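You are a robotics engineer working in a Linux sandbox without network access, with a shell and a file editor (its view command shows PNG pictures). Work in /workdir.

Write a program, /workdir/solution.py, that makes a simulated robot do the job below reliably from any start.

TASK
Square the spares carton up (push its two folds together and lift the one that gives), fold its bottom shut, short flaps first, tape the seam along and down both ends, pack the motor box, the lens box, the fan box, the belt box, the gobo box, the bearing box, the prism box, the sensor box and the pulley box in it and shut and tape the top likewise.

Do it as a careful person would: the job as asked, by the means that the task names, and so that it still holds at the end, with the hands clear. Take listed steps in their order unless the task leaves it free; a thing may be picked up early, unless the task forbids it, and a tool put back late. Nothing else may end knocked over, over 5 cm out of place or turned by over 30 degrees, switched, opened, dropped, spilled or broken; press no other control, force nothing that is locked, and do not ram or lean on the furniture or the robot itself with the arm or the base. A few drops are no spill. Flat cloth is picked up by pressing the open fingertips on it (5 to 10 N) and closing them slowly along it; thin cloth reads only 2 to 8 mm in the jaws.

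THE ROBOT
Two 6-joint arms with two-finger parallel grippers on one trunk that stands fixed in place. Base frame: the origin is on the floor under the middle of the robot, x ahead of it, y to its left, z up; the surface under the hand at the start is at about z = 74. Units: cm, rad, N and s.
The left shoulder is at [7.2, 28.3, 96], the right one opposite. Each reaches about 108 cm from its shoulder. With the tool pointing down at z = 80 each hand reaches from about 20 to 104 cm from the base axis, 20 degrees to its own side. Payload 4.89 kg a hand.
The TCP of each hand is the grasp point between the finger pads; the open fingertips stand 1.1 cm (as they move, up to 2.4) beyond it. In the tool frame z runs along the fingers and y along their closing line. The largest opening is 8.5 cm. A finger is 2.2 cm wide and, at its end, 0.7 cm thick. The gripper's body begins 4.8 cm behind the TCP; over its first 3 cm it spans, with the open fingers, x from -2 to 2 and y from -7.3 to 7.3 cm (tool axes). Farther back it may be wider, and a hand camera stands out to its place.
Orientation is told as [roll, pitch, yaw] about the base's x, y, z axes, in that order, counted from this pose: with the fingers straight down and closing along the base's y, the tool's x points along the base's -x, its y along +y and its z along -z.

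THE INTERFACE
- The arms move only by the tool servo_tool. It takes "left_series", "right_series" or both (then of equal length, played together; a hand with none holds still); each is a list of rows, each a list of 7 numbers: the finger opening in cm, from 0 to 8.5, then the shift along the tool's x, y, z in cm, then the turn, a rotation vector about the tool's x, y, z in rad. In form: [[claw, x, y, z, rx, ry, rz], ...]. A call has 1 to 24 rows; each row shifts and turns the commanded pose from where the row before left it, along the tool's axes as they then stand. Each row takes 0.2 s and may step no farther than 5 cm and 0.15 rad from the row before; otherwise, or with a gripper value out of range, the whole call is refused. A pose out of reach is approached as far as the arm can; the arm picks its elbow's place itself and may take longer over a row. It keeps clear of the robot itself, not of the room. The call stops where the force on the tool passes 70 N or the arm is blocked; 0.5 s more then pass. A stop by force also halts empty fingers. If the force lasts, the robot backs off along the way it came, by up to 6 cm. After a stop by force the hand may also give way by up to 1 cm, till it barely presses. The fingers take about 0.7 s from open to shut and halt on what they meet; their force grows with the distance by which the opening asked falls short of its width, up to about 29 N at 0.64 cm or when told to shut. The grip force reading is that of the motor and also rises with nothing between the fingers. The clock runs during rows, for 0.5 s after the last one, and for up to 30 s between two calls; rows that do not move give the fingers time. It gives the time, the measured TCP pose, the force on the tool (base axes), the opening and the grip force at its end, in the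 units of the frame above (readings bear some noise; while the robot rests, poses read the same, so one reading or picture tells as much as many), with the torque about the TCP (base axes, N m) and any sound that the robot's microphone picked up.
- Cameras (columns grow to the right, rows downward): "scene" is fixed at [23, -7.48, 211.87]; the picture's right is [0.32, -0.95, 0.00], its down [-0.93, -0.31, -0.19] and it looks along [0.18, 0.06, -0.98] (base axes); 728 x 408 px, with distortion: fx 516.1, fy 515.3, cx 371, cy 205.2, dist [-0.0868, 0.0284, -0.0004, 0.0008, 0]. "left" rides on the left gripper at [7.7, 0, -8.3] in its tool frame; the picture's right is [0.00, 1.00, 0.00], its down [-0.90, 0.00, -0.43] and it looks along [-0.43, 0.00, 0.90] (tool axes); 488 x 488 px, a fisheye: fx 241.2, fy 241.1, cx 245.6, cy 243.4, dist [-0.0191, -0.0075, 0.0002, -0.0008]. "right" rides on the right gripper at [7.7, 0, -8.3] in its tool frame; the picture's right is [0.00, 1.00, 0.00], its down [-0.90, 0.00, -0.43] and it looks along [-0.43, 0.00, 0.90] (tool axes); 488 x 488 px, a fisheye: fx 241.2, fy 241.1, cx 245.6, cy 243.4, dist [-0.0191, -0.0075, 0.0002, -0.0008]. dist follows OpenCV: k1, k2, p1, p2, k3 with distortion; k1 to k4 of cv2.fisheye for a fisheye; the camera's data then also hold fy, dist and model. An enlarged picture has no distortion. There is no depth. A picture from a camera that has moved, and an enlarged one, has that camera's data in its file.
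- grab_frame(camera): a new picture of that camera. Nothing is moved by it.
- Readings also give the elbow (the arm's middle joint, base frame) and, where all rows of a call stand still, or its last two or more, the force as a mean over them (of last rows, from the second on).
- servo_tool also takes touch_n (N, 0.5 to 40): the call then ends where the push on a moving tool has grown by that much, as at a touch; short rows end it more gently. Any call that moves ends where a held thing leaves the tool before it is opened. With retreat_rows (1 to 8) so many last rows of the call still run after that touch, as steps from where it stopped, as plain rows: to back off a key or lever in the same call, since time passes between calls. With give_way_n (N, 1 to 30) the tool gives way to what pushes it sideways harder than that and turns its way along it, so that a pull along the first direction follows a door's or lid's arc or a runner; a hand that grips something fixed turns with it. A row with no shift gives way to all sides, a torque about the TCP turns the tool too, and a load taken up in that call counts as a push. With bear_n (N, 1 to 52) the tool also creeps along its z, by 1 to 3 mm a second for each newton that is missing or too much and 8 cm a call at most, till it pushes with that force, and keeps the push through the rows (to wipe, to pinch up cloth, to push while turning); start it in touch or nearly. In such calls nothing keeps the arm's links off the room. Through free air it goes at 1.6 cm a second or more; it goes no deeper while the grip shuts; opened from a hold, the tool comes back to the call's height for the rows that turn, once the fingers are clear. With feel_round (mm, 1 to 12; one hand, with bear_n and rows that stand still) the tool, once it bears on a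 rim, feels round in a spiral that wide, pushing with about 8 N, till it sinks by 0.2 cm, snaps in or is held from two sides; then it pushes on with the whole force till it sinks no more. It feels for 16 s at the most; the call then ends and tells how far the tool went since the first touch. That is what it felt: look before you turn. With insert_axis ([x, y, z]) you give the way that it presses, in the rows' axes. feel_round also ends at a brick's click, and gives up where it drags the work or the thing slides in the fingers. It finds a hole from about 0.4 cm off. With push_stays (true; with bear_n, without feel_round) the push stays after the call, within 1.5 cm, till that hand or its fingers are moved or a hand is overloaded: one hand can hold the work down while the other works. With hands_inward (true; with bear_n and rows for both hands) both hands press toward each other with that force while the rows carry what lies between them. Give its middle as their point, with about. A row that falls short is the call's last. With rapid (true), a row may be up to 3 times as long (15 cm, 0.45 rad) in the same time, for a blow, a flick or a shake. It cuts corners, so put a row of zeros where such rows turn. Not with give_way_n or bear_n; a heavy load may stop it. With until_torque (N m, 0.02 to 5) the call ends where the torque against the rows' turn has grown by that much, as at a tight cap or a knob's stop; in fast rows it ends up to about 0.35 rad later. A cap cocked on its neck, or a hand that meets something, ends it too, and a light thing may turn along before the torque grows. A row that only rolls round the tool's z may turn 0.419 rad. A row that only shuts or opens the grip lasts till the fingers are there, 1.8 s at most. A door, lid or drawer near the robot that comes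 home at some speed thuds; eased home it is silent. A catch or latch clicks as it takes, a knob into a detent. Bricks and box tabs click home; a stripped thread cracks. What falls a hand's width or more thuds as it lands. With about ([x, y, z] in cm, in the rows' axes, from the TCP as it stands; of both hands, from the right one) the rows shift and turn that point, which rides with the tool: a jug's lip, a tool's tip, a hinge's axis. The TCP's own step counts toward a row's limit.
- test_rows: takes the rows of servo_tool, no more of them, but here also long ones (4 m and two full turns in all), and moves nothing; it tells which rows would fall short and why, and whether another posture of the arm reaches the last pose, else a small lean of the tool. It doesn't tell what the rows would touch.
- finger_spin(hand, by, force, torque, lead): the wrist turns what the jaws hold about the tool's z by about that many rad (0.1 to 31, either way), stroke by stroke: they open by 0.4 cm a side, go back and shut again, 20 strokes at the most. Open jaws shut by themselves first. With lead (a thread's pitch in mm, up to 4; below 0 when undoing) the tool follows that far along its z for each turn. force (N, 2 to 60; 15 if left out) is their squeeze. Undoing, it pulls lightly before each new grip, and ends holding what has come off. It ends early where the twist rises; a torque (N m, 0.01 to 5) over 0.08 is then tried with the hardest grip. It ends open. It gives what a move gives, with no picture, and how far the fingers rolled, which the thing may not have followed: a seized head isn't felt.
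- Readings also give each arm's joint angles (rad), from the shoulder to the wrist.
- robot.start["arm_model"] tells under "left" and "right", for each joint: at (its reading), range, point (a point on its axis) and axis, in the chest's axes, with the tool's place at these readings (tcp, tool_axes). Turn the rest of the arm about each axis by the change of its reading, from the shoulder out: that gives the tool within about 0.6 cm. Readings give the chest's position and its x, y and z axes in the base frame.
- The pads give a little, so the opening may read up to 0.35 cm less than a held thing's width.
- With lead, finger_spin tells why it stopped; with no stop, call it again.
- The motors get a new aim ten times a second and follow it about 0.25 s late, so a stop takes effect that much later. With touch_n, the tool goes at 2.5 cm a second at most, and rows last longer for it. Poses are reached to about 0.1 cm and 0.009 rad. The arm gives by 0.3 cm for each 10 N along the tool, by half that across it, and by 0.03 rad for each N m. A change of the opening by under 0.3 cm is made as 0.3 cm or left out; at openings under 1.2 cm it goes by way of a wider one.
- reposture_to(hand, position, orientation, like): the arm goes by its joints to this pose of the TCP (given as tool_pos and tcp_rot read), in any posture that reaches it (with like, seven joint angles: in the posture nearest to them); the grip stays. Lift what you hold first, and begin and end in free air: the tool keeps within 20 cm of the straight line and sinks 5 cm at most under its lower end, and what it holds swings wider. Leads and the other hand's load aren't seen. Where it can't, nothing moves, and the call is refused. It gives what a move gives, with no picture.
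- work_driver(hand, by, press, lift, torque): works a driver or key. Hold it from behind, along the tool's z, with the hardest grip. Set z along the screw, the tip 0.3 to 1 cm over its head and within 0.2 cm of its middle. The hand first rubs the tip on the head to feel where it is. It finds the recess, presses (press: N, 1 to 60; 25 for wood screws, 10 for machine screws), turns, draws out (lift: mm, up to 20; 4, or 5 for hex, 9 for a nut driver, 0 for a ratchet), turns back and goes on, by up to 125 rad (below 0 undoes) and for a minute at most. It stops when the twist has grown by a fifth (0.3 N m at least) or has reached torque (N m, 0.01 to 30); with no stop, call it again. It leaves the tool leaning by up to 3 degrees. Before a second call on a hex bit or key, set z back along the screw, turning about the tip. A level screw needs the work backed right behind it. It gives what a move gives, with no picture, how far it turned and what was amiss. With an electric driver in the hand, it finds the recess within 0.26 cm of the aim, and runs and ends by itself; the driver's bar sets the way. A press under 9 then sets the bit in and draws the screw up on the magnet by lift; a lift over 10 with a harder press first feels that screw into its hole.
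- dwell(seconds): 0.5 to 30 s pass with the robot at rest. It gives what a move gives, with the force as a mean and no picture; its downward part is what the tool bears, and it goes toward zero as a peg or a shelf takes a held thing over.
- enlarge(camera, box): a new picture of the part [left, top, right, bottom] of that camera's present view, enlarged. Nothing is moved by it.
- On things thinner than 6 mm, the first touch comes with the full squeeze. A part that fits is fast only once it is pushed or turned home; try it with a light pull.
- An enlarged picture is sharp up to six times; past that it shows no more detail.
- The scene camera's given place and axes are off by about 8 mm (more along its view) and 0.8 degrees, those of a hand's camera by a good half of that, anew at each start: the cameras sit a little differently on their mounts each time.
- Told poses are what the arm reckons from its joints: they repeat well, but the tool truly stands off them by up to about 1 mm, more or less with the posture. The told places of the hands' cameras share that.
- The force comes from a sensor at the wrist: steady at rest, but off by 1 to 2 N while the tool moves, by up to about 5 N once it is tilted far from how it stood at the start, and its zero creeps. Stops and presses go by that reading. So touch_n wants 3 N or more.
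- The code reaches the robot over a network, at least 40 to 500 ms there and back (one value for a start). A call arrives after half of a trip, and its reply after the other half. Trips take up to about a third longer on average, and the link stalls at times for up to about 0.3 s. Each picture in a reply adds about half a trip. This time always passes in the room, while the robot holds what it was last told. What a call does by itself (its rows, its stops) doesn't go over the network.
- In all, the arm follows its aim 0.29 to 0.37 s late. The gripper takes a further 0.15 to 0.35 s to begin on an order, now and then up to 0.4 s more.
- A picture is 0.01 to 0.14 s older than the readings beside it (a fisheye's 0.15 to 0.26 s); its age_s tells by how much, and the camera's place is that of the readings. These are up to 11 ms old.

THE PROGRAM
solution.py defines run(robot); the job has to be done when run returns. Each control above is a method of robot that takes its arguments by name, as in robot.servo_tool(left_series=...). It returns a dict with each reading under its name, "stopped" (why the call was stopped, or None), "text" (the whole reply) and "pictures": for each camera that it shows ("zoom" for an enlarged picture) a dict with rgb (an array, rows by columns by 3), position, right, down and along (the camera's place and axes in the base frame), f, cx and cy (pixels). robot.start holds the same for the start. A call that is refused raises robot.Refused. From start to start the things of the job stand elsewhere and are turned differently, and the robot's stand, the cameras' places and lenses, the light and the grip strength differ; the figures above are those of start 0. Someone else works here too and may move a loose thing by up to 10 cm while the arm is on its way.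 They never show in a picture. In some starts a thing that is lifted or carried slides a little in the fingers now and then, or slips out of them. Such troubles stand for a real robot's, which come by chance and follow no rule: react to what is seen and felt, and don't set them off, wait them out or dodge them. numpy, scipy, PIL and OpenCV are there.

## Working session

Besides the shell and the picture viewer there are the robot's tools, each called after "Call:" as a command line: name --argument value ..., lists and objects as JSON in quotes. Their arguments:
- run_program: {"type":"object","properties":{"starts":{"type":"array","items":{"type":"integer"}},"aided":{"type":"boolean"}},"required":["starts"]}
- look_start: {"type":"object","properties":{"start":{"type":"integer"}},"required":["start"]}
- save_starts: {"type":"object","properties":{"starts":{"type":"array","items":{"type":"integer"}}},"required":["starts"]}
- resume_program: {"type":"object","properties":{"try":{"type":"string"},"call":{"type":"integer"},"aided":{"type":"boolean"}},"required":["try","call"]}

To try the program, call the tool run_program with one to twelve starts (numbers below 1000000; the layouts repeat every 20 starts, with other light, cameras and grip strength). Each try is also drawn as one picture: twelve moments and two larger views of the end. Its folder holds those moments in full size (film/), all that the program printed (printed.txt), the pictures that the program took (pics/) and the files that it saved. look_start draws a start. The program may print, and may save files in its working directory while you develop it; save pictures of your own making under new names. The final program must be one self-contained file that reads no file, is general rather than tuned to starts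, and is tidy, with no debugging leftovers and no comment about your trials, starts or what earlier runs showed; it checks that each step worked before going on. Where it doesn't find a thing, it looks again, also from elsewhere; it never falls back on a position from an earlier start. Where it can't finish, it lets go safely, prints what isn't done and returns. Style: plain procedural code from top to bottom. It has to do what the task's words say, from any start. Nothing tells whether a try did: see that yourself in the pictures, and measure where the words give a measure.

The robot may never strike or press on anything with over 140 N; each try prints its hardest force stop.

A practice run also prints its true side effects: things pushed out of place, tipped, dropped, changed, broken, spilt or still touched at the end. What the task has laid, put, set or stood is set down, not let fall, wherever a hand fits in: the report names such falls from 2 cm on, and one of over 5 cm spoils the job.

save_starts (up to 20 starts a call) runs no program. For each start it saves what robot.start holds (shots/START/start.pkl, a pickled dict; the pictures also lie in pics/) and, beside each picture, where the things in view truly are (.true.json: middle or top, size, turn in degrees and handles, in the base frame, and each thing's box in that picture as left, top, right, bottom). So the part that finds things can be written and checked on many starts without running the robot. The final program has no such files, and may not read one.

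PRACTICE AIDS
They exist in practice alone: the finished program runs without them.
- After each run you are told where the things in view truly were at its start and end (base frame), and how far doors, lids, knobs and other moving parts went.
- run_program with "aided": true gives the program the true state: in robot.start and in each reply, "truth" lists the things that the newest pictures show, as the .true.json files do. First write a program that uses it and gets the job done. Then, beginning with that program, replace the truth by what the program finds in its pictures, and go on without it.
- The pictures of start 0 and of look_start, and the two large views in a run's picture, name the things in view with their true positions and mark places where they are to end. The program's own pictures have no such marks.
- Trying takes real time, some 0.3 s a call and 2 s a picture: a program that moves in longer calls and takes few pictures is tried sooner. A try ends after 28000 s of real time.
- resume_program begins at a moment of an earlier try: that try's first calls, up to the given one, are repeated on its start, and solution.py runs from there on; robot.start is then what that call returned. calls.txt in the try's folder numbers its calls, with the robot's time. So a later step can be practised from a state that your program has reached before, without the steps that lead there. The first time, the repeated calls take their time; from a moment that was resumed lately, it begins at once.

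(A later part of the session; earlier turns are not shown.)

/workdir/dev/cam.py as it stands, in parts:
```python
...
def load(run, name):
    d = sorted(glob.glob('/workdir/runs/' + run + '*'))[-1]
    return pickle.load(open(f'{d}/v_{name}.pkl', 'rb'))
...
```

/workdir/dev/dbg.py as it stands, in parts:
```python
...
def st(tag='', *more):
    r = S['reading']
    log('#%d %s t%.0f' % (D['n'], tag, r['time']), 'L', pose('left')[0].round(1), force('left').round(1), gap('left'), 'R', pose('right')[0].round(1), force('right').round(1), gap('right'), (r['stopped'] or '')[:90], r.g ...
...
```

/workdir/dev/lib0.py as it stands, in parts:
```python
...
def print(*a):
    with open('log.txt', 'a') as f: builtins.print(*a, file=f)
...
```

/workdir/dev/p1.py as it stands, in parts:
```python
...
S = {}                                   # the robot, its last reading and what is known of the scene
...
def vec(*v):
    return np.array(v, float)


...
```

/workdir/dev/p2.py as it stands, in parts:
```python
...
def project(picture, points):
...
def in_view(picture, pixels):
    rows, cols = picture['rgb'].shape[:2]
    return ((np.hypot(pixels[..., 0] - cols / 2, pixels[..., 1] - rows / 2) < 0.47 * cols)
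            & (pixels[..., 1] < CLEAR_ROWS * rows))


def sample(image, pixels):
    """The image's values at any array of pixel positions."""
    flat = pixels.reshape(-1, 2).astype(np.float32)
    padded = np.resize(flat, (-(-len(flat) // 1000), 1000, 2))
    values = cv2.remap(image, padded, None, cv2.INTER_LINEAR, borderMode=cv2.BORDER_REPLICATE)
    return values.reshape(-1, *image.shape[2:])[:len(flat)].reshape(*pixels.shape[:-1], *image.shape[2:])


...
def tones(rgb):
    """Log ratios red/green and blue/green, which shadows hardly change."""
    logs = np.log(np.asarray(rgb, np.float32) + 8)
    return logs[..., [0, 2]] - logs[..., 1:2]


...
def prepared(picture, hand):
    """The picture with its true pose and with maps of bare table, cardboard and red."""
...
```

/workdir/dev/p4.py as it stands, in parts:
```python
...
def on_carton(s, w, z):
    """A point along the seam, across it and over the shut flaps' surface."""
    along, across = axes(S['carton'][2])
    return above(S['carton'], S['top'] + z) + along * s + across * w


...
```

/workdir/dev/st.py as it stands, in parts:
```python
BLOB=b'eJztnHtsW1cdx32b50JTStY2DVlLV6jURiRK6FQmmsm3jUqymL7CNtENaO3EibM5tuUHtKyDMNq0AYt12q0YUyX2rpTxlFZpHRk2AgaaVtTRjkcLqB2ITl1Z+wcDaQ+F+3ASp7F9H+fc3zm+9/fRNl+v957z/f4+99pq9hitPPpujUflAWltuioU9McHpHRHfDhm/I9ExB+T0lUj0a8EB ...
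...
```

```bash
cd /workdir/dev && cat p3.py
```

```text
# ---------------------------------------------------------------- looking round

HALVES = {'left': vec(52, 14), 'right': vec(52, -42)}
SURVEY = ((0, -10, 48), (-80, -28, 37), (-80, 22, 37), (0, 25, 33), (0, -12, 30), (80, 22, 37), (80, -28, 37))
SEARCH = ((0, -10, 48), (-80, 22, 42), (0, 22, 42), (80, 22, 42))


def raise_hands(height, hands=HANDS):
    """Straight up, to at least that height over the table."""
    go(**{h: shifted(h, UP * max(S['table'] + height - S['aim'][h][0][2], 0)) for h in hands})


def stand_by(hand):
    """Takes a hand up and out to its own side."""
    raise_hands(30, [hand])
    go(**{hand: (above(vec(48, 24 if hand == 'left' else -54), 30), DOWN)})


def tour(stops, targets):
    """Each hand's pictures of its target from several sides."""
    raise_hands(32, targets)
    pictures = {h: [] for h in targets}
    for stop in stops:
        move(**{h: viewpoint(above(p, 0), *stop) for h, p in targets.items()})
        for h in targets:
            pictures[h].append(photo(h))
    return pictures


def feel_table(views):
    """Touches the table in the widest bare place."""
    cells = above(MAP_MIDDLE, 0) + MAP
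    score = room(table_map(views)[0]) * (np.abs(cells[..., :2] - (50, 14)) < (12, 18)).all(-1)
    spot = cells[np.unravel_index(score.argmax(), score.shape)]
    go(left=[(above(spot, 25), DOWN, 0), (above(spot, 7), DOWN)])
    if not move(left=(above(spot, -1), DOWN), step=0.3, touch_n=4):
        raise Trouble('the table was not felt')
    go(left=shifted('left', UP * 0.5))
    move(left=shifted('left', -UP * 1.2), step=0.05, touch_n=3)
    S['table'] = pose('left')[0][2] - tip_reach(0)
    raise_hands(20, ['left'])


def survey():
    """Calibrates the hands' cameras, feels the table and finds the things on it."""
    pictures = tour(SURVEY, HALVES)
    for h, middle in HALVES.items():
        S['mount'][h] = mount_error(pictures[h], above(middle, 1))[0]
        outer = level_grid(above(middle + (0, 8 if h == 'left' else -20), 0), 16, 1)
        first = pictures[h][0]
        S['table tone'][h] = np.median(tones(sample(first['rgb'], project(first, outer))), axis=(0, 1))
    views = [prepared(pictures[h][i], h) for i in range(len(SURVEY)) for h in HANDS]
    feel_table(views)
    S['carton'] = find_flat(views, vec(50, -20, -60), 24, 90)
    if S['carton'] is None:
        look_at_flat(vec(50, -20, -60), 24, 90)
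    S['gun'] = find_gun(views[1::2], vec(54, -55, 0), 20, 60)
    if S['gun'] is None:
        look_at_gun(vec(54, -55, 0), 20, 60)
    hidden = under(S['carton'], FLAT_LENGTH + 1, TUBE + 1)
    S['boxes'] = find_boxes(views, list(BOXES), hidden)
    S['floor'] = table_map(views)[0] | hidden
    if len(S['boxes']) < len(BOXES):
        search_boxes(list(BOXES), hidden)
    for at, size in S['boxes'].values():
        S['floor'] |= under(at, size[0] + 3, size[1] + 3)


def search_boxes(names, hidden):
    """Looks over the table again for the named boxes."""
    for middle in (HALVES['left'], vec(45, 24), vec(56, 4)):
        views = [prepared(p, 'left') for p in tour(SEARCH, {'left': middle})['left']]
        found = find_boxes(views, names, hidden)
        S['boxes'].update(found)
        if len(found) == len(names):
            break
    return found


def pair_of_views(middle, attempt, hands=HANDS):
    """Two views of a point, which differ with the attempt: one by each hand, or both by the right one."""
    raise_hands(32, hands)
    lean, distance, swing = ((30, 40, 0), (35, 46, 25), (25, 50, -25))[attempt]
    if hands == HANDS:
        move(left=viewpoint(middle, swing - 80, lean, distance), right=viewpoint(middle, swing + 80, lean, distance))
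        return [view(h) for h in HANDS]
    views = []
    for yaw in (125, 70):
        move(right=viewpoint(middle, yaw + swing / 2, lean + 5, distance))
        views.append(view('right'))
    return views


def look_at_flat(guess, reach=12, swing=40):
    for attempt in range(3):
        at = find_flat(pair_of_views(above(guess, 0), attempt), guess, reach, swing)
        if at is not None:
            S['carton'] = at
            return at
    raise Trouble('the flat carton was not found')


def look_at_carton(shapes, hands=HANDS):
    """Finds the carton near where it was and tells which of the shapes fits it best."""
    for attempt in range(3):
        views = pair_of_views(above(S['carton'], shapes[0][..., 2].max() / 2), attempt, hands)
        fits = [fit_block(views, corners, S['carton'], 12, 30) for corners in shapes]
        best = int(np.argmax([score for _, score in fits]))
        if fits[best][1] > 0.5:
            S['carton'] = fits[best][0]
            return best
    raise Trouble('the carton was not found as it should stand')


def look_at_gun(guess, reach=12, swing=40):
    raise_hands(26, ['right'])
    for distance in (34, 44, 52):
        views = []
        for yaw, lean in ((70, 15), (0, 0)):
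            move(right=viewpoint(above(guess, 3) - 4 * axes(guess[2])[0], guess[2] + yaw, lean, distance))
            views.append(view('right'))
        at = find_gun(views, guess, reach, swing)
        if at is not None:
            S['gun'] = at
            return at
    raise Trouble('the tape gun was not found')


# ---------------------------------------------------------------- handling the boxes

SEAM = -55                               # the heading of the standing carton's seam


def distance_to(points, at, length, width):
    """The level distance from points to a rectangle."""
    return np.linalg.norm(np.maximum(np.abs(own_frame(points, at)[..., :2]) - (length / 2, width / 2), 0), axis=-1)


def tilted(yaw, tilt):
    return leaning(-axes(yaw)[0], tilt)


def holding(base, yaw, tilt, width):
    """The hand's pose on a box whose underside's middle is at `base`."""
    R = tilted(yaw, tilt)
    return base + UP * (0.5 + 1.1 * abs(R[2, 0])) - R[:, 2] * (tip_reach(width) - 0.5) + UP * 0.5, R


def grasps(name, obstacles):
    """The ways to take a box, best first: heading, width between the jaws, opening."""
    at, size = S['boxes'][name]
    others = [(a, *s[:2]) for n, (a, s) in S['boxes'].items() if n != name] + obstacles
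    ways = []
    for quarter in range(4):
        yaw, width = SEAM + wrap(at[2] + 90 * quarter - SEAM), size[1 - quarter % 2]
        tips = placed([(x, y * (width / 2 + 0.5), 0) for x in (-1.3, 0, 1.3) for y in (-1, 1)], (at[0], at[1], yaw))
        clear = min([distance_to(tips, *o).min() for o in others] + [9])
        cost = 8 * max(2 - clear, 0) + (abs(yaw - SEAM) / 90) ** 2
        ways.append((cost, yaw, width, width + np.clip(2 * (clear - 0.7), 1.0, 2.6)))
    return [way[1:] for way in sorted(ways) if abs(way[1] - SEAM) < 140]


def look_at_box(name):
    """Updates a box's pose from right above it; False if it is not there."""
    at, size = S['boxes'][name]
    for yaw, lean in ((SEAM, 0), (0, 15)):
        move(left=viewpoint(above(at, size[2]), yaw, lean, 26))
        views = [view('left')]
        box = fit_box(views, name, at, 1.6)
        if box and is_box(views, name, *box):
            S['boxes'][name] = box
            return True
    return False


def pick(name, tilt, obstacles, hidden):
    """Takes a box off the table with the left hand; returns its heading and its width in the jaws."""
    for attempt in range(4):
        if name not in S['boxes'] or not look_at_box(name):
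            waiting = [n for n in BOXES if n not in S['packed']]
            if name not in search_boxes(waiting, hidden) or not look_at_box(name):
                continue
        at = S['boxes'][name][0]
        for yaw, width, opening in grasps(name, obstacles):
            p, R = holding(above(at, 0), yaw, tilt, width)
            if not move(left=[(p + UP * 14, R, opening), (p + UP * 4.5, R)]):
                break
            raise_hands(20, ['left'])
        else:
            continue
        if not move(left=(p, R), step=0.5, touch_n=6):
            grip('left', 0)
            if abs(gap('left') - width) < 0.6 and not move(left=shifted('left', UP * 4.6), step=1.5):
                return yaw, width
        grip('left', opening)
        raise_hands(20, ['left'])
    raise Trouble('the %s box could not be taken' % name)


def set_down(base, yaw, tilt, width):
    """Lowers the held box till it stands and lets go; returns the height of its underside."""
    p, R = holding(base, yaw, tilt, width)
    if not move(left=(p + UP * 0.5, R), step=0.5, touch_n=6):
        move(left=(p - UP * 1.2, R), step=0.1, touch_n=3)
    height = base[2] + pose('left')[0][2] - p[2]
    grip('left', width + 1.3)
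    return height


def clear_space(busy):
    """Moves the boxes that stand in the busy cells to free places on the left."""
    cells = above(MAP_MIDDLE, 0) + MAP
    handy = (np.abs(cells[..., :2] - (52, 22)) < (17, 18)).all(-1)
    flat = [(S['carton'], FLAT_LENGTH, TUBE)]
    for _ in range(2 * len(BOXES)):
        inside = [n for n, (at, size) in S['boxes'].items() if (under(at, *size[:2]) & busy).any()]
        if not inside:
            return
        name = max(inside, key=lambda n: S['boxes'][n][0][1])
        yaw, width = pick(name, 0, flat, under(S['carton'], FLAT_LENGTH + 1, TUBE + 1))
        at, size = S['boxes'][name]
        free = S['floor'].copy()
        for other, (a, s) in S['boxes'].items():
            free &= ~under(a, *s[:2]) | (other == name)
        fits = np.minimum(room(free), 6.0) * handy * (room(~busy) > 3.6)
        spot = cells[np.unravel_index((fits - 0.01 * np.linalg.norm(cells - above(at, 0), axis=-1)).argmax(), fits.shape)]
        p, R = holding(spot, SEAM, 0, width)
        move(left=(p + UP * 4.6, R), step=3)
        if gap('left') > width - 1:
            set_down(spot, SEAM, 0, width)
            S['boxes'][name] = (vec(spot[0], spot[1], at[2] + SEAM - yaw), size)
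        raise_hands(20, ['left'])
    raise Trouble('the boxes could not be moved out of the way')


# ---------------------------------------------------------------- squaring and turning the carton

def distance_to_gun(points):
    local = own_frame(points, S['gun'])
    parts = [distance_to(points, (*placed([middle], S['gun'])[0, :2], S['gun'][2]), *size)
             for middle, size in (((-8.7, -1.6, 0), (13.4, 2.4)), ((11.5, -3.5, 0), (8, 5.6)))]
    return np.min(parts + [np.linalg.norm(local[..., :2] - HUB[:2], axis=-1) - 5.6], axis=0)


def close_in(poses, half, along, newtons):
    """Brings the hands together till they squeeze with that force; returns half their distance."""
    idle = force('right') - force('left')
    for _ in range(6):
        move(**poses(half), step=0.35)
        excess = (force('right') - force('left') - idle) @ along / 2 - newtons
        if abs(excess) < 2.5:
            return half
        half += np.clip(excess / 32, -0.35, 0.35)
    return None


def slide_flat(goal):
    """Takes the flat carton by two opposite edges and slides it toward a pose."""
    at = S['carton']
    turn = wrap(goal[2] - at[2])
    quarter = min(range(4), key=lambda k: abs(wrap(at[2] + 90 * k + 90 + np.clip(turn / 2, -15, 15))))
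    heading = wrap(at[2] + 90 * quarter)
    turn = np.clip(heading + turn, -138, -50) - heading
    wide = (FLAT_LENGTH, TUBE)[quarter % 2] / 2 + 2.1

    def fingers(middle, turned, half, height, offset):
        along, across = axes(heading + turned)
        p = above(middle, height + tip_reach(0)) + across * offset
        return {'left': (p - along * half, down(heading + turned), 0),
                'right': (p + along * half, down(heading + turned + 180), 0)}

    offset = max(range(-9, 10), key=lambda o: min(distance_to_gun(fingers(at, 0, wide, 0, o)['right'][0]), 4) - 0.1 * abs(o))
    go(**fingers(at, 0, wide, 14, offset))
    go(**fingers(at, 0, wide, 6, offset))
    if not move(**fingers(at, 0, wide, 0.15, offset), step=0.5, touch_n=5):
        half = close_in(lambda h: fingers(at, 0, h, 0.15, offset), wide - 1.1, axes(heading)[0], 8)
        if half:
            swivel = goal - (min(abs(turn) / 4, 5), 0, 0)
            stops = [fingers(swivel, turn * t, half, 0.15, offset) for t in np.linspace(0, 1, 9)]
            stops += [fingers(goal, turn, h, 0.15, offset) for h in (half, wide)]
            if not move(**{h: [stop[h] for stop in stops] for h in HANDS}, step=1.2, turn=0.06):
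                at = vec(goal[0], goal[1], at[2] + turn)
    look_at_flat(at, 16)


def make_room():
    """Brings the flat carton to where both hands can work it, with nothing near."""
    goal = vec(50, -14.5, -82)
    while distance_to_gun(above(goal, 0) - (3, 0, 0)) < 25.5:
        goal[1] += 0.5
    S['bench'] = vec(goal[0], goal[1] - 0.5, SEAM)
    stand_by('right')
    clear_space(MAP_MIDDLE[1] + MAP[..., 1] < goal[1] + 25.5)
    look_at_flat(S['carton'])
    for _ in range(6):
        if np.linalg.norm((S['carton'] - goal)[:2]) < 2.5 and abs(wrap(S['carton'][2] - goal[2])) < 5:
            return
        slide_flat(goal)
    raise Trouble('the flat carton could not be brought to the middle')


def push_folds(newtons, height):
    """Pushes the flat carton's folds together, lifts the right one and leads it well past square.

    The right hand's outer fingertip pushes at that height; its inner one later caps the fold."""
    yaw = S['carton'][2]
    along, across = axes(yaw)
    origin = above(S['carton'], 0) - along * (FLAT_LENGTH / 2 + 1)
    straddling = rot(across, 10) @ down(yaw + 90)

    def stop(s, z, tilt=0):
        R = rot(across, -tilt)
        return origin + along * s + UP * z + R @ (2.4 * UP - 1.1 * along), R @ down(yaw), 0

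    def pusher(s, z):
        return origin + along * s + UP * z + straddling @ vec(0, 4.25, -1.1), straddling, 8.5

    def raised(deg):
        c, s = np.cos(np.radians(deg)), np.sin(np.radians(deg))
        z = WIDTH * s + np.interp(deg, [20, 40, 90, 105, 115], [height - 0.52, -0.28, -0.28, -0.48, -0.78])
        x = np.interp(deg, [40, 80], [WIDTH * c + CARD * s, ((z - CARD) * c + CARD) / s])
        x -= np.interp(deg, [10, 20, 40, 90, 110], [squeeze, 0.55 * squeeze, 0.8, 0.4, 0.3])
        tilt, low = (np.interp(deg, [40, 70, 90, 110], values) for values in ([0, 15, 30, 48], [0.15, 0.75, 2.2, 5.0]))
        wall = np.interp(deg, [40, 70], [-CARD * s, ((low - CARD) * c - CARD) / s])
        return stop(wall, low, tilt), pusher(LENGTH + x, z)

    def lift(*angles):
        left, right = zip(*map(raised, angles))
        return move(left=list(left), right=list(right), step=0.5, turn=0.06)

    start = FLAT_LENGTH + 2.4
    go(left=[stop(0, z) for z in (14, 2)], right=[pusher(start, z) for z in (14, 2)])
    if move(left=stop(0, 0.15), right=pusher(start, height), step=0.3, touch_n=6):
        return
    if not move(right=pusher(FLAT_LENGTH - 2, height), step=0.25, touch_n=10):
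        return
    for _ in range(5):
        missing = newtons - force('right') @ along
        if missing > 3:
            move(right=shifted('right', -along * min(1.2, missing / 17)), step=0.4)
    squeeze = (pusher(FLAT_LENGTH, height)[0] - S['aim']['right'][0]) @ along
    if squeeze > 4.5 or lift(5, 10) or lift(15, 20, 30) or force('right') @ along > 27:
        move(right=[pusher(FLAT_LENGTH - 0.5, 2), pusher(start, 1)], step=0.5)
        return
    lift(*range(40, 111, 10))
    go(left=[shifted('left', -along * 3 + UP * 2), shifted('left', -along * 12 + UP * 12)])
    move(right=[raised(deg)[1] for deg in (*range(115, 131, 5), 134, *range(130, 64, -5))], step=0.9)
    go(right=shifted('right', along * 2 + UP * 6))


def lying(deg):
    """The corners of the tube on its side, with its short walls raised by an angle."""
    corners = block(LENGTH + 2 * CARD, TUBE, 0, (WIDTH + 2 * CARD) * np.sin(np.radians(deg)))
    corners[..., 0] += WIDTH / 2 * np.cos(np.radians(deg)) * vec(-1, 1)
    return corners


def square_up():
    for newtons, height in ((42, 0.6), (50, 0.75), (55, 0.45), (55, 0.6)):
        push_folds(newtons, height)
        if look_at_carton([lying(deg) for deg in (75, 90, 60, 40, 20, 4)]) < 3:
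            return
    raise Trouble('the carton could not be squared up')


def clamping(middle, yaw, half, spin):
    """Both hands' poses with their fingertips on the carton's end walls."""
    along = axes(yaw)[0]
    poses = {}
    for hand, out in zip(HANDS, (-along, along)):
        R = rot(along, spin) @ leaning(out, 45)
        poses[hand] = (middle + out * half + R @ vec(1.1, 0, -2.0), R, 6.0)
    return poses


def turn_carton(grip_height, offset, new_height, quarter=True):
    """Clamps the carton by its end walls, rolls it a quarter turn away and stands it on the bench place.

    The walls' middle is `offset` across from the carton's place, at the given heights before and after."""
    yaw, spin = S['carton'][2], 45 * quarter
    middle = above(S['carton'], grip_height) + axes(yaw)[1] * offset
    go(**clamping(middle + UP * 16, yaw, 17, spin))
    go(**clamping(middle, yaw, 15, spin))
    half = close_in(lambda h: clamping(middle, yaw, h, spin), 10.9, axes(yaw)[0], 14)
    if not half:
        raise Trouble('the carton could not be clamped')
    high = 16.5 if quarter else grip_height + 1
    states = [(middle, yaw, half, spin), (above(middle, high), yaw, half, spin),
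              (above(S['bench'], high), SEAM, half, -spin), (above(S['bench'], new_height + 1), SEAM, half, -spin)]
    for start, end in zip(states, states[1:]):
        poses = [clamping(*[a + (b - a) * t for a, b in zip(start, end)]) for t in (0.25, 0.5, 0.75, 1)]
        move(**{h: [p[h] for p in poses] for h in HANDS}, step=1.5, turn=0.08)
    move(**clamping(above(S['bench'], new_height - 1), SEAM, half, -spin), step=0.15, touch_n=4)
    middle = above(S['bench'], new_height)
    middle[2] += S['aim']['left'][0][2] - clamping(middle, SEAM, half, -spin)['left'][0][2]
    move(**clamping(middle, SEAM, 14, -spin), step=0.6)
    go(**clamping(middle + UP * 16, SEAM, 17, -spin))
    go(**clamping(above(middle, 32), SEAM, 17, 0))
    S['carton'] = S['bench'].copy()
```

```bash
cd /workdir/dev && cat p4.py; cat dbg.py; cat t1.py t2.py; cat dry.py; cat d3.py; cat qv.py mont.py rs.py
```

```text
# ---------------------------------------------------------------- folding the flaps

def on_carton(s, w, z):
    """A point along the seam, across it and over the shut flaps' surface."""
    along, across = axes(S['carton'][2])
    return above(S['carton'], S['top'] + z) + along * s + across * w


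def on_flap(out, deg, radius, aside, R, opening):
    """The hand's pose that has a fingertip on the outside of the flap facing `out`, folded by an angle."""
    along, across = axes(S['carton'][2])
    if abs(out @ along) > 0.5:
        hinge = on_carton(0, aside, -0.68) + out * (LENGTH + CARD) / 2
    else:
        hinge = on_carton(aside, 0, -0.25) + out * (WIDTH + CARD) / 2
    c, s = np.cos(np.radians(deg)), np.sin(np.radians(deg))
    normal = out * c + UP * s
    thickness = np.abs(normal @ R[:, :2]) @ (1.1, 0.35 if opening else 0.7)
    tip = hinge + (UP * c - out * s) * radius + normal * (CARD / 2 + thickness)
    return tip - R[:, 2] * tip_reach(opening) - out * (opening / 2 + 0.35) * bool(opening), R, opening


def press(hand, newtons, idle):
    """Lowers a hand till it bears that much more than idle; returns how high its fingertips are on the carton."""
    for _ in range(5):
        missing = newtons - (force(hand) - idle)[2]
        if abs(missing) < 3:
            break
        move(**{hand: shifted(hand, -UP * np.clip(missing / 30, -0.6, 0.6))}, step=0.4)
    p, R = pose(hand)
    return (p + R[:, 2] * tip_reach(gap(hand)) - on_carton(0, 0, 0))[2] - 1.1 * abs(R[2, 0])


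def holding_down(s, w, z):
    """The left hand's pose with a fingertip on each long flap."""
    return on_carton(s, w, z + tip_reach(7)), down(S['carton'][2]), 7.0


def fold_flaps():
    """Folds the short flaps and then the long ones, and leaves the left hand holding them shut."""
    yaw = S['carton'][2]
    along, across = axes(yaw)
    slanted = leaning(along, 45)

    def left_short(deg):
        return on_flap(-along, deg, np.interp(deg, [45, 90], [5.5, 6.57]), 2.3, down(yaw - 90), 8.5)

    def right_short(deg):
        return on_flap(along, deg, np.interp(deg, [45, 80], [5.5, 3.6]), 2.3, slanted, 0)

    def near_long(deg):
        return on_flap(-across, deg, np.interp(deg, [-5, 45, 90], [7.3, 6.5, 5.2]), 4, rot(UP, -30) @ slanted, 0)

    def far_long(deg):
        return on_flap(across, deg, np.interp(deg, [-5, 45, 90], [6.8, 6.0, 3.82]), -7, down(yaw), 7.0)

    def lifted(way, by):
        return (way[0] + UP * by, *way[1:])

    go(left=lifted(left_short(-20), 8), right=lifted(right_short(-20), 8))
    go(left=left_short(-20), right=right_short(-20), step=2)
    idle = {h: force(h) for h in HANDS}
    go(left=[left_short(a) for a in (0, 15, 30, 45, 55)], right=[right_short(a) for a in (0, 15, 30, 45, 55)], step=0.8)
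    shot('f1')
    go(left=[left_short(a) for a in (60, 66, 78, 94)], right=[right_short(a) for a in (70, 85, 94, 94)], step=0.8)
    shot('f2')
    away = on_carton(15, -9, 9)
    go(right=[shifted('right', along * 4 + UP * 4), (away, slanted), lifted(near_long(-20), 3), near_long(-20)], step=2.5)
    shot('f3')
    go(right=[near_long(a) for a in range(-5, 46, 10)], step=0.8)
    shot('f4')
    go(right=[near_long(a) for a in range(60, 91, 15)], step=0.8)
    log(press('right', 22, idle['right']))
    shot('f5')
    go(left=[shifted('left', UP * 10), lifted(far_long(-20), 5), far_long(-20)], step=2.5)
    shot('f6')
    idle['left'] = force('left')
    go(left=[far_long(a) for a in range(-5, 46, 10)], step=0.8)
    shot('f7')
    go(left=[far_long(a) for a in range(60, 91, 15)], step=0.8)
    log(press('left', 26, idle['left']))
    shot('f8')
    go(right=shifted('right', along * 5 + UP * 10))
    shot('f9')


# ---------------------------------------------------------------- taping

HANDLE = vec(-4.5, -1.6, 2.6)            # where the jaws take the gun
ROLLER = vec(14.15, -5.05, 2.9)
NOSE = vec(18.8, -3.38, 0.08)            # from the TCP to the roller while the gun hangs in the jaws
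CARRYING = (-0.68, 0.85, 0, 1.09, 0.37, 0.68, 0.0)     # the right arm's posture at the gun's place
TAPING = (-0.54, 0.16, 0, 2.14, 0.73, -0.42, 0.44)     # and at the carton


def gun_pose(roller, yaw, pitch, roll=90):
    """The right hand's pose for the roller's place, with the gun's nose pitched down by an angle."""
    R = rot(UP, yaw) @ rot((0, 1, 0), pitch) @ rot((1, 0, 0), roll)
    return roller - R @ NOSE, R @ DOWN


def gun_at(s, z, pitch):
    return gun_pose(on_carton(s, 0, z), S['carton'][2], pitch)


def rearing():
    """The poses that rear the lying gun up while its nose stays on the table."""
    roller, poses = placed([ROLLER], S['gun'])[0], []
    for t in np.linspace(0, 1, 13):
        level = np.cos(np.pi / 3 * t) * np.cos(np.pi / 2 * t)
        height = ROLLER[2] * level + 1.2 * np.sqrt(1 - level ** 2) - 0.3
        poses.append(gun_pose(above(roller, height), S['gun'][2] * (1 - t), 60 * t, 90 * t))
    return poses


def swing_to(p, R, posture):
    """Takes the right hand to a pose by the joints, which turns its wrist over."""
    angles = Rotation.from_matrix(R @ DOWN).as_euler('xyz')
    for _ in range(8):
        try:
            call('reposture_to', hand='right', position=p.tolist(), orientation=angles.tolist(), like=list(posture))
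        except S['robot'].Refused:
            continue
        S['aim']['right'] = pose('right')
        if np.linalg.norm(pose('right')[0] - p) < 1:
            return
    raise Trouble('the right arm could not turn its wrist over')


def gun_stations():
    """The gun's poses on either side of the wrist's turn."""
    return gun_pose(above(vec(58, -54), 12), -10, 90), gun_at(15, 12 - S['top'], 110)


def take_gun():
    for _ in range(4):
        at = look_at_gun(S['gun'])
        p, R = placed([HANDLE], at)[0], down(at[2])
        go(right=[(p + UP * 16, R, 6), (p + UP * 5, R)])
        if not move(right=(p, R), step=0.5, touch_n=6):
            shot('g0', 'right')
            grip('right', 0)
            if abs(gap('right') - 2.1) < 0.4 and not move(right=rearing()[1:], turn=0.08):
                go(right=[gun_pose(above(placed([ROLLER], at)[0], 12), 0, 90), gun_stations()[0]])
                return
        grip('right', 6)
    raise Trouble('the tape gun could not be taken')


def put_gun_back():
    poses = rearing()[::-1]
    go(right=[gun_pose(above(placed([ROLLER], S['gun'])[0], 12), 0, 90), (poses[0][0] + UP * 3, poses[0][1])])
    move(right=(poses[0][0] - UP, poses[0][1]), step=0.3, touch_n=3)
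    st('down')
    move(right=poses[1:], turn=0.08)
    st('lying')
    grip('right', 6)
    raise_hands(26, ['right'])


def give(pitch):
    """How far the gun gives in the jaws for each newton, in the seam's plane: more across its handle."""
    c, s = np.cos(np.radians(pitch)), np.sin(np.radians(pitch))
    return 0.025 * np.outer((-c, s), (-c, s)) + 0.13 * np.outer((s, c), (s, c))


def roll(points, normal, newtons):
    """Rolls through (s, z, pitch) points of a face of the carton, keeping up a push; returns the last push."""
    normal = vec(*normal)
    for s, z, pitch in points:
        sag = give(pitch) @ normal
        move(right=gun_at(*vec(s, z) + normal * S['face'] - newtons * sag, pitch), step=1.0, turn=0.08)
        felt = force('right') - S['idle']
        push = vec(felt @ axes(S['carton'][2])[0], felt[2]) @ normal
        S['face'] += np.clip(0.7 * (push - newtons) * (sag @ normal), -0.25, 0.4)
        log('   roll', s, z, pitch, 'face %.2f push %.1f' % (S['face'], push), felt, gap('right'), S['reading'].get('heard'), force('left'))
        if 'snap' in S['heard']:
            break
    return push


def land(s, z, pitch, normal, newtons):
    """Feels the roller onto a face of the carton."""
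    go(right=gun_at(*vec(s, z) + 2.8 * vec(*normal), pitch), step=1.0, turn=0.08)
    rest()
    S['idle'] = force('right')
    for S['face'] in np.arange(2.1, -1.5, -0.3):
        if roll([(s, z, pitch)], normal, newtons) > 0.6 * newtons:
            return
    raise Trouble('the roller did not meet the carton')


def tape_seam():
    """Tapes up the right end, along the seam and down the left end, while the left hand holds the flaps."""
    end = LENGTH / 2 + CARD
    swing_to(*gun_stations()[1], TAPING)
    S['heard'] = ''
    land(end, -6, 110, (1, 0), 4.5)
    roll([(end, z, 110) for z in (-5, -3.5, -2, -0.5, 0.6)], (1, 0), 4.5)
    go(right=[gun_at(11.7, 1.7, 105), gun_at(10.8, 2.0, 75)], step=1, turn=0.08)
    land(10.6, 0, 70, (0, 1), 7)
    roll([(s, 0, 70) for s in (10.4, 10, 9, 8)], (0, 1), 9)
    go(left=[holding_down(-7, 0, 7), holding_down(-7, 18, 11)])
    shot('t1')
    roll([(s, 0, 66) for s in (6.5, 4.5, 2, -0.5, -3, -5.5, -8, -9.5)], (0, 1), 9)
    shot('t2')
    roll([(-10, 0, pitch) for pitch in (50, 30)], (0, 1), 5)
    go(left=[holding_down(6, 16, 11), holding_down(6, 0, 7)])
    go(left=holding_down(6, 0, 1), step=2)
    idle = force('left')
    move(left=holding_down(6, 0, -0.4), step=0.5)
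    log(press('left', 28, idle))
    shot('t3')
    roll([(s, 0, 30) for s in (-11, -11.8)], (0, 1), 5)
    go(right=[gun_at(-13.1, 0.8, 30), gun_at(-13.4, 0.5, 5)], step=0.6)
    land(-end, -1, 5, (-1, 0), 5)
    roll([(-end, -z, 5) for z in (1.3, 1.7, 2.2, 2.8, 3.5, 4.2, 5, 5.7, 6.3)], (-1, 0), 5)
    shot('t4')
    roll([(-end, -6.3, pitch) for pitch in (15, 25, 35, 44, 48, 52, 56, 60)], (-1, 0), 4)
    go(right=[gun_at(-14, -6.3, 48), gun_at(-16, -4, 50), gun_at(-16, 5, 60)], step=1.5)
    go(left=[holding_down(6, 0, 7), holding_down(-7, 22, 11)])
    shot('t5')
    go(right=[gun_at(15, 5, 90), gun_stations()[1]])
    swing_to(*gun_stations()[0], CARRYING)

# ======== dev only
import pickle, builtins, traceback, warnings, time
warnings.filterwarnings('ignore')
np.set_printoptions(precision=2, suppress=True, linewidth=170)
D = dict(n=0, T={}, pics=0, verbose=False)
def log(*a):
    with open('log.txt', 'a') as f: builtins.print(*a, file=f)
_call = call
def call(name, **args):
    D['n'] += 1
    try: r = _call(name, **args)
    except Exception as e:
        log('#%d %s REFUSED %s' % (D['n'], name, e)); raise
    if r.get('truth'):
        D['last'] = {t['name']: t for t in r['truth']}; D['T'].update(D['last'])
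    for k, p in (r.get('pictures') or {}).items():
        pickle.dump(dict(p, truth=D.get('last'), cam=args.get('camera'), reading={a: b for a, b in S['reading'].items() if a not in ('pictures', 'truth', 'text', 'arm_model')}), open('q%03d.pkl' % D['n'], 'wb'))
    extra = [l[:200] for l in r['text'].split('\n') if l and l.split(':')[0] not in r and name in ('servo_tool', 'reposture_to')]
    if r.get('stops so far') != D.get('stops'): D['stops'] = r.get('stops so far'); extra.append(D['stops'])
    if D['verbose'] and name not in ('grab_frame', 'enlarge') or extra or (r.get('stopped') and ('touch_n' not in args or 'passed' in r['stopped'] or 'blocked' in r['stopped'])) or (r.get('heard') or 'rip') != 'rip':
        st(name[:5], *extra)
    return r
def st(tag='', *more):
    r = S['reading']
    log('#%d %s t%.0f' % (D['n'], tag, r['time']), 'L', pose('left')[0].round(1), force('left').round(1), gap('left'), 'R', pose('right')[0].round(1), force('right').round(1), gap('right'), (r['stopped'] or '')[:90], r.get('heard') or '', *more)
def shot(name, cam='scene', box=None):
    r = call('grab_frame', camera=cam) if box is None else call('enlarge', camera=cam, box=box)
    p = next(iter(r['pictures'].values())); cv2.imwrite('v_%s.png' % name, p['rgb'][..., ::-1])
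    T = D.get('last', {}); c = T.get('spares carton', {})
    log('   ', name, '#%d' % D['n'], c.get('centre'), c.get('yaw'), c.get('tilt'), 'in', T.get('spares carton inside', {}).get('top'), T.get('spares carton inside', {}).get('yaw'),
        ' '.join('%s=%.1f' % (''.join(w[0] for w in n.split()[2:]), t['now']) for n, t in sorted(T.items()) if 'now' in t))
    return p
def dev_init(robot, n0=0):
    S.update(robot=robot, heard='', moved=False, table=74.0, reading=robot.start, mount={}, packed=[]); S['table tone'] = {}
    D['n'] = n0
    if 'left_tool_pos' not in robot.start: rest()
    r = S['reading']
    S['aim'] = {h: pose(h) for h in HANDS}
    S['opening'] = {h: 0 if r[h + '_grasp_force'] > 10 and gap(h) < 3 else min(8.5, gap(h)) for h in HANDS}
    for t in robot.start.get('truth') or []: D['T'][t['name']] = t

def keep(tag):
    """state for a later resume"""
    pickle.dump({k: v for k, v in S.items() if k not in ('robot', 'reading')}, open('state_%s.pkl' % tag, 'wb'))
    c = D['T'].get('spares carton', {}); i = D['T'].get('spares carton inside', {})
    log('== %s at #%d t%.0f' % (tag, D['n'], S['reading']['time']), 'mine', S.get('carton'), 'true', c.get('centre'), c.get('yaw'), c.get('tilt'), 'in', i.get('top'), i.get('yaw'),
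        ' '.join('%s=%.0f' % (''.join(w[0] for w in n.split()[2:]), t['now']) for n, t in sorted(D['T'].items()) if 'now' in t and abs(t['now']) > 2))
def traced(name):
    f = globals()[name]
    def g(*a, **k):
        r = f(*a, **k)
        log('  %s%s #%d ->' % (name, tuple(x for x in a if isinstance(x, (str, int, float))), D['n']), r)
        return r
    globals()[name] = g

_move = move
def move(*a, **k):
    why = _move(*a, **k)
    if why and 'fell short' in why: st('SHORT', why, {h: (w if isinstance(w, tuple) else w[-1])[0].round(1) for h, w in k.items() if h in HANDS}, S['reading'][why.split()[1] + '_joint angles'])
    return why
def restore(robot, blob, n0):
    import base64, zlib
    dev_init(robot, n0); aim = S['aim']
    S.update(pickle.loads(zlib.decompress(base64.b64decode(blob))))
def run(robot):
    dev_init(robot)
    for n in ('pick','set_down','look_at_flat','look_at_carton','fit_block','search_boxes'): traced(n)
    try:
        survey(); keep('survey'); log(S['table'],S['gun'],{n:a.round(1).tolist() for n,(a,s) in S['boxes'].items()})
        make_room(); keep('room')
        D['verbose']=True
        square_up(); keep('square')
        turn_carton(7.7,0,12.35); look_at_carton([block(22.7,15.7,0,TUBE)]); keep('stood')
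    except Exception: log(traceback.format_exc())
def run(robot):
    restore(robot,BLOB,344); D['verbose']=False
    S['aim']={h:pose(h) for h in HANDS}
    for n in ('fit_block','look_at_gun','close_in'): traced(n)
    try:
        S['carton']=vec(50.31,-15.44,-54.95); yaw=S['carton'][2]
        go(left=viewpoint(on_carton(-11.35,0,-4),yaw,55,24),right=viewpoint(on_carton(11.35,0,-4),yaw+180,55,24))
        st('v'); view('left'); view('right')
        raise_hands(32)
        D['verbose']=True
        turn_carton(12.35,0,7.85); look_at_carton([block(22.7,17.5,0,15.7)]); keep('side')
        turn_carton(7.85,3.6,5.15); look_at_carton([block(22.7,15.7,0,17.5)]); keep('upright')
    except Exception: log(traceback.format_exc())
import pickle,numpy as np
for f in ('p1.py','p2.py','p3.py','p4.py'): exec(open('/workdir/dev/'+f).read())
np.set_printoptions(precision=2,suppress=True,linewidth=170)
Rot=Rotation; A=vec
exec(open('/workdir/dev/kin.py').read())
_st=pickle.load(open('/workdir/shots/19/start.pkl','rb'))
K=arm_setup(_st['arm_model'],np.array(_st['chest position']))
R0=DOWN; GRIP=A(-4.65,-1.67,-0.08)
_o=open('/workdir/dev/off.py').read(); exec(_o[_o.index('def caps'):])
S['table']=74.0; Q={h:K[h]['at'].copy() for h in HANDS}; GUN=[False]
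def leaf(C):
    best=(99,'')
    for a,b,r,n in C:
        for t in np.linspace(0,1,6):
            p=a+(b-a)*t; dy=max(-47-p[1],p[1]-13,0)
            d2=segd(A(p[0],0,p[2]),A(p[0],1e-3,p[2]),A(68.5,0,74),A(78.2,0,100.5))
            inside=p[2]<100.5 and p[0]>68.5+(p[2]-74)*9.7/26.5
            best=min(best,((dy if inside and dy else -d2 if inside else np.hypot(dy,d2))-r,n))
    return best
def low(C): return min((min(a[2],b[2])-r-74,n) for a,b,r,n in C[3:] if n not in ('fing','nose'))
def trunk(C): return clear(C[4:],[(A(0,-36,88),A(0,36,88),8,'bar')])
def check(tag,**ways):
    ways={h:[w] if isinstance(w,tuple) else w for h,w in ways.items()}
    S['aim']={h:fk(K[h],Q[h])[:2] for h in HANDS}; S['opening']={h:0 for h in HANDS}
    path,lead=plan(ways,2.5,0.1); W={}
    for i in range(1,len(lead)+1):
        for h in ways:
            q,ok=ik(K[h],*path[h][i][:2],Q[h]); W.setdefault(h+' jump',[]).append((-np.abs(q-Q[h]).max() if ok else -9,'')); Q[h]=q
        note(W,ways)
    show(tag,W,ways)
def note(W,hands):
    C={h:caps(h,Q[h],GUN[0] and h=='right') for h in HANDS}
    for h in hands:
        for n,f in (('self',selfclear),('leaf',leaf),('low',low)): W.setdefault(h+' '+n,[]).append(f(C[h]))
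        W.setdefault(h+' lim',[]).append(margin(h,Q[h])); W.setdefault(h+' j5',[]).append((abs(np.sin(Q[h][4])),''))
    W.setdefault('both',[]).append(clear(C['left'][3:],C['right']))
def show(tag,W,hands):
    print('%-14s'%tag,'both %.1f %s'%min(W['both']))
    for h in hands: print('     ',h[0],' '.join('%s %.1f %s|'%(n,*min(W[h+' '+n])) for n in ('self','leaf','low','lim','j5','jump') if h+' '+n in W),Q[h])
def swing(tag,p,R,like):
    q,ok=ik(K['right'],p,R,np.delete(like,2)); q0=Q['right']; W={}; tr=[]
    for t in np.linspace(0,1,20): Q['right']=q0+(q-q0)*t; note(W,['right']); tr.append(fk(K['right'],Q['right'])[0])
    show(tag+('' if ok else ' BAD'),W,['right'])
exec(open('/workdir/dev/dry.py').read())
import io,contextlib,sys
def quiet(**w):
    with contextlib.redirect_stdout(io.StringIO()): check('',**w)
def rearing(P,Y):
    roller, poses = placed([ROLLER], S['gun'])[0], []
    for t in np.linspace(0, 1, 13):
        level = np.cos(np.radians(P) * t) * np.cos(np.pi / 2 * t)
        height = ROLLER[2] * level + 1.2 * np.sqrt(1 - level ** 2) - 0.3
        poses.append(gun_pose(above(roller, height), S['gun'][2] * (1 - t)+Y*t, P * t, 90 * t))
    return poses
for P,Y in ((60,0),(60,-8),(55,-8)):
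  for gun in ((44.4,-62.5,-15),(63.8,-66,17),(66,-70,-10),(49.9,-46.8,5),(51.9,-54.2,30),(44,-47,10)):
    print('=====',P,Y,gun); GUN[0]=False
    Q.update({k:K[k]['at'].copy() for k in HANDS}); S['carton']=vec(50,-15,-55); S['top']=17.45; S['gun']=vec(*gun)
    quiet(left=holding_down(-7,0,0),right=(placed([HANDLE],S['gun'])[0]+UP*16,down(gun[2]))); r=rearing(P,Y); quiet(right=r[0]); GUN[0]=True
    check('rear',right=r[1:]+[(r[-1][0]+UP*4,r[-1][1]),gun_pose(above(vec(58,-56),12),-8,70)])
  swing('swing',*gun_at(15,12-S['top'],105),TAPING)
# python3 qv.py RUN cols scale calls... -> /tmp/m.png of pickled pictures (crop optional via env CROP=l,t,r,b)
import sys,glob,pickle,os,cv2,numpy as np
d=sorted(glob.glob('/workdir/runs/'+sys.argv[1]+'*'))[-1]; cols=int(sys.argv[2]); sc=float(sys.argv[3])
ns=sys.argv[4:] or [f[-8:-4].strip('q/') for f in sorted(glob.glob(d+'/q*.pkl'))]
ims=[]
for n in ns:
    im=pickle.load(open(d+'/q%03d.pkl'%int(n),'rb'))['rgb'][...,::-1]
    if os.environ.get('CROP'): l,t,r,b=map(int,os.environ['CROP'].split(',')); im=im[t:b,l:r]
    im=cv2.resize(im,None,fx=sc,fy=sc,interpolation=cv2.INTER_CUBIC); cv2.putText(im,str(n),(4,16),0,0.6,(0,255,255),2); ims.append(im)
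h=max(i.shape[0] for i in ims); w=max(i.shape[1] for i in ims)
W=np.zeros((h*-(-len(ims)//cols),w*cols,3),np.uint8)
for k,i in enumerate(ims): W[k//cols*h:k//cols*h+i.shape[0],k%cols*w:k%cols*w+i.shape[1]]=i
cv2.imwrite('/tmp/m.png',W); print(W.shape,ns)
import sys,glob,os
if os.path.exists("/tmp/m.png"): os.remove("/tmp/m.png")
from PIL import Image, ImageDraw
# usage: mont.py rundir cols scale names...
d=sorted(glob.glob('/workdir/runs/'+sys.argv[1]+'*'))[-1]; cols=int(sys.argv[2]); sc=float(sys.argv[3])
fs=[]
for n in sys.argv[4:]:
    fs+=sorted(glob.glob(f'{d}/v_{n}.png')) or sorted(glob.glob(f'{d}/{n}.png'))
ims=[Image.open(f).convert('RGB') for f in fs]
ims=[i.resize((int(i.width*sc),int(i.height*sc)),Image.LANCZOS) for i in ims]
w=max(i.width for i in ims); h=max(i.height for i in ims)
W=Image.new('RGB',(w*cols,h*((len(ims)+cols-1)//cols)))
for k,(i,f) in enumerate(zip(ims,fs)):
    W.paste(i,((k%cols)*w,(k//cols)*h)); ImageDraw.Draw(W).text(((k%cols)*w+3,(k//cols)*h+3),f.split('/')[-1][:-4],fill=(255,255,0))
W.save('/tmp/m.png'); print(W.size,len(ims))
# python3 rs.py RUN TAG -> st.py with BLOB, N0 ; prints the call to resume at
import sys,glob,zlib,base64,re
d=sorted(glob.glob('/workdir/runs/'+sys.argv[1]+'*'))[-1]
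n=int(re.findall(r'== %s at #(\d+)'%sys.argv[2],open(d+'/log.txt').read())[-1])
open('/workdir/dev/st.py','w').write('BLOB=%r\nN0=%d\n'%(base64.b64encode(zlib.compress(open(d+'/state_%s.pkl'%sys.argv[2],'rb').read())),n)); print(d,n)
```

```bash
cd /workdir/dev && ls ../runs/056*/ && cat ../runs/056*/log.txt | head -20 && cat > /tmp/tc.py <<'E'
import pickle,glob,numpy as np
for f in ('p1.py','p2.py','p3.py','p4.py'): exec(open('/workdir/dev/'+f).read())
exec(open('/workdir/dev/st.py').read())
import base64,zlib
np.set_printoptions(precision=2,suppress=True,linewidth=170)
S.update(pickle.loads(zlib.decompress(base64.b64decode(BLOB))))
S['carton']=vec(50.31,-15.44,-54.95)
fs=sorted(glob.glob('/workdir/runs/056*/q*.pkl'))[:2]
for f,side in zip(fs,(-1,1)):
    p=pickle.load(open(f,'rb')); v=prepared(p,p['cam'])
    for nm,pts in (('top',[(side*s,0) for s in (0,2,4,6,8,10,11)]),('wall',[(side*11.35,-z) for z in (0.5,1,2,3,4,5,6,7,8)])):
        P=np.array([[on_carton(s,w,z) for w in (-5,-1.3,0,1.3,5)] for s,z in pts]); px=project(v,P)
        t=tones(sample(v['smooth'],px)); print(p['cam'],nm,in_view(v,px).all(1)); print((t[...,0]-t[...,1]).T)
E
python3 /tmp/tc.py
```

```text
calls.txt
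film
film.png
log.txt
pics
printed.txt
q347.pkl
q348.pkl
solution.py
#345 v t575 L [ 39.    0.9 102.8] [ 0.8 -3.1  0.1] 6.94 R [ 61.7 -31.6 102.7] [ 0.6 -0.5  0.6] 6.09  
#350 servo t579 L [ 38.9   0.2 103.4] [ 0.6 -2.5 -0.1] 6.05 R [ 61.3 -31.4 103.8] [0.7 1.2 2. ] 6.09  
#350 SHORT t579 L [ 38.9   0.2 103.4] [ 0.6 -2.5 -0.1] 6.05 R [ 61.3 -31.4 103.8] [0.7 1.2 2. ] 6.09   the left hand fell short {} [0.784, 0.072, 0.0, 2.379, 3.423, 1.866, -0.616]
Traceback (most recent call last):
  File "solution.py", line 1215, in run
    turn_carton(12.35,0,7.85); look_at_carton([block(22.7,17.5,0,15.7)]); keep('side')
    ~~~~~~~~~~~^^^^^^^^^^^^^^
  File "solution.py", line 894, in turn_carton
    go(**clamping(middle + UP * 16, yaw, 17, spin))
    ~~^^^^^^^^^^^^^^^^^^^^^^^^^^^^^^^^^^^^^^^^^^^^^
  File "solution.py", line 171, in go
    raise Trouble('a move was stopped: ' + why)
<run_path>.Trouble: a move was stopped: the left hand fell short

left top [ True  True  True  True  True  True  True]
[[0.38 0.4  0.39 0.38 0.4  0.4  0.4 ]
 [0.55 0.59 0.62 0.67 0.72 0.8  0.83]
 [0.64 0.66 0.69 0.72 0.79 0.91 0.87]
 [0.57 0.6  0.64 0.67 0.72 0.78 0.78]
 [0.4  0.39 0.41 0.41 0.41 0.4  0.55]]
left wall [ True  True  True  True  True  True  True  True  True]
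[[0.43 0.54 0.56 0.55 0.55 0.57 0.56 0.55 0.6 ]
 [1.26 1.22 1.3  1.2  1.32 1.26 1.09 0.56 0.56]
 [1.26 1.23 1.17 1.22 1.27 1.27 1.02 0.55 0.56]
 [1.23 1.17 1.3  1.23 1.32 1.32 1.05 0.57 0.55]
 [0.48 0.57 0.58 0.62 0.59 0.58 0.58 0.57 0.52]]
right top [ True  True  True  True  True  True  True]
[[0.33 0.32 0.33 0.33 0.34 0.33 0.78]
 [1.25 1.23 1.27 1.27 1.28 1.28 1.13]
 [1.26 1.29 1.28 1.29 1.29 1.29 1.19]
 [1.27 1.28 1.28 1.31 1.27 1.29 1.25]
 [0.35 0.35 0.35 0.35 0.34 0.34 0.42]]
right wall [ True  True  True  True  True  True  True  True  True]
[[0.47 0.49 0.52 0.51 0.52 0.51 0.51 0.5  0.51]
 [1.25 1.27 1.21 1.23 0.8  0.5  0.52 0.51 0.5 ]
 [1.25 1.18 1.21 1.23 0.88 0.52 0.52 0.5  0.51]
 [1.21 1.19 1.19 1.21 0.94 0.52 0.5  0.53 0.52]
 [0.39 0.49 0.5  0.51 0.51 0.53 0.54 0.51 0.51]]
```

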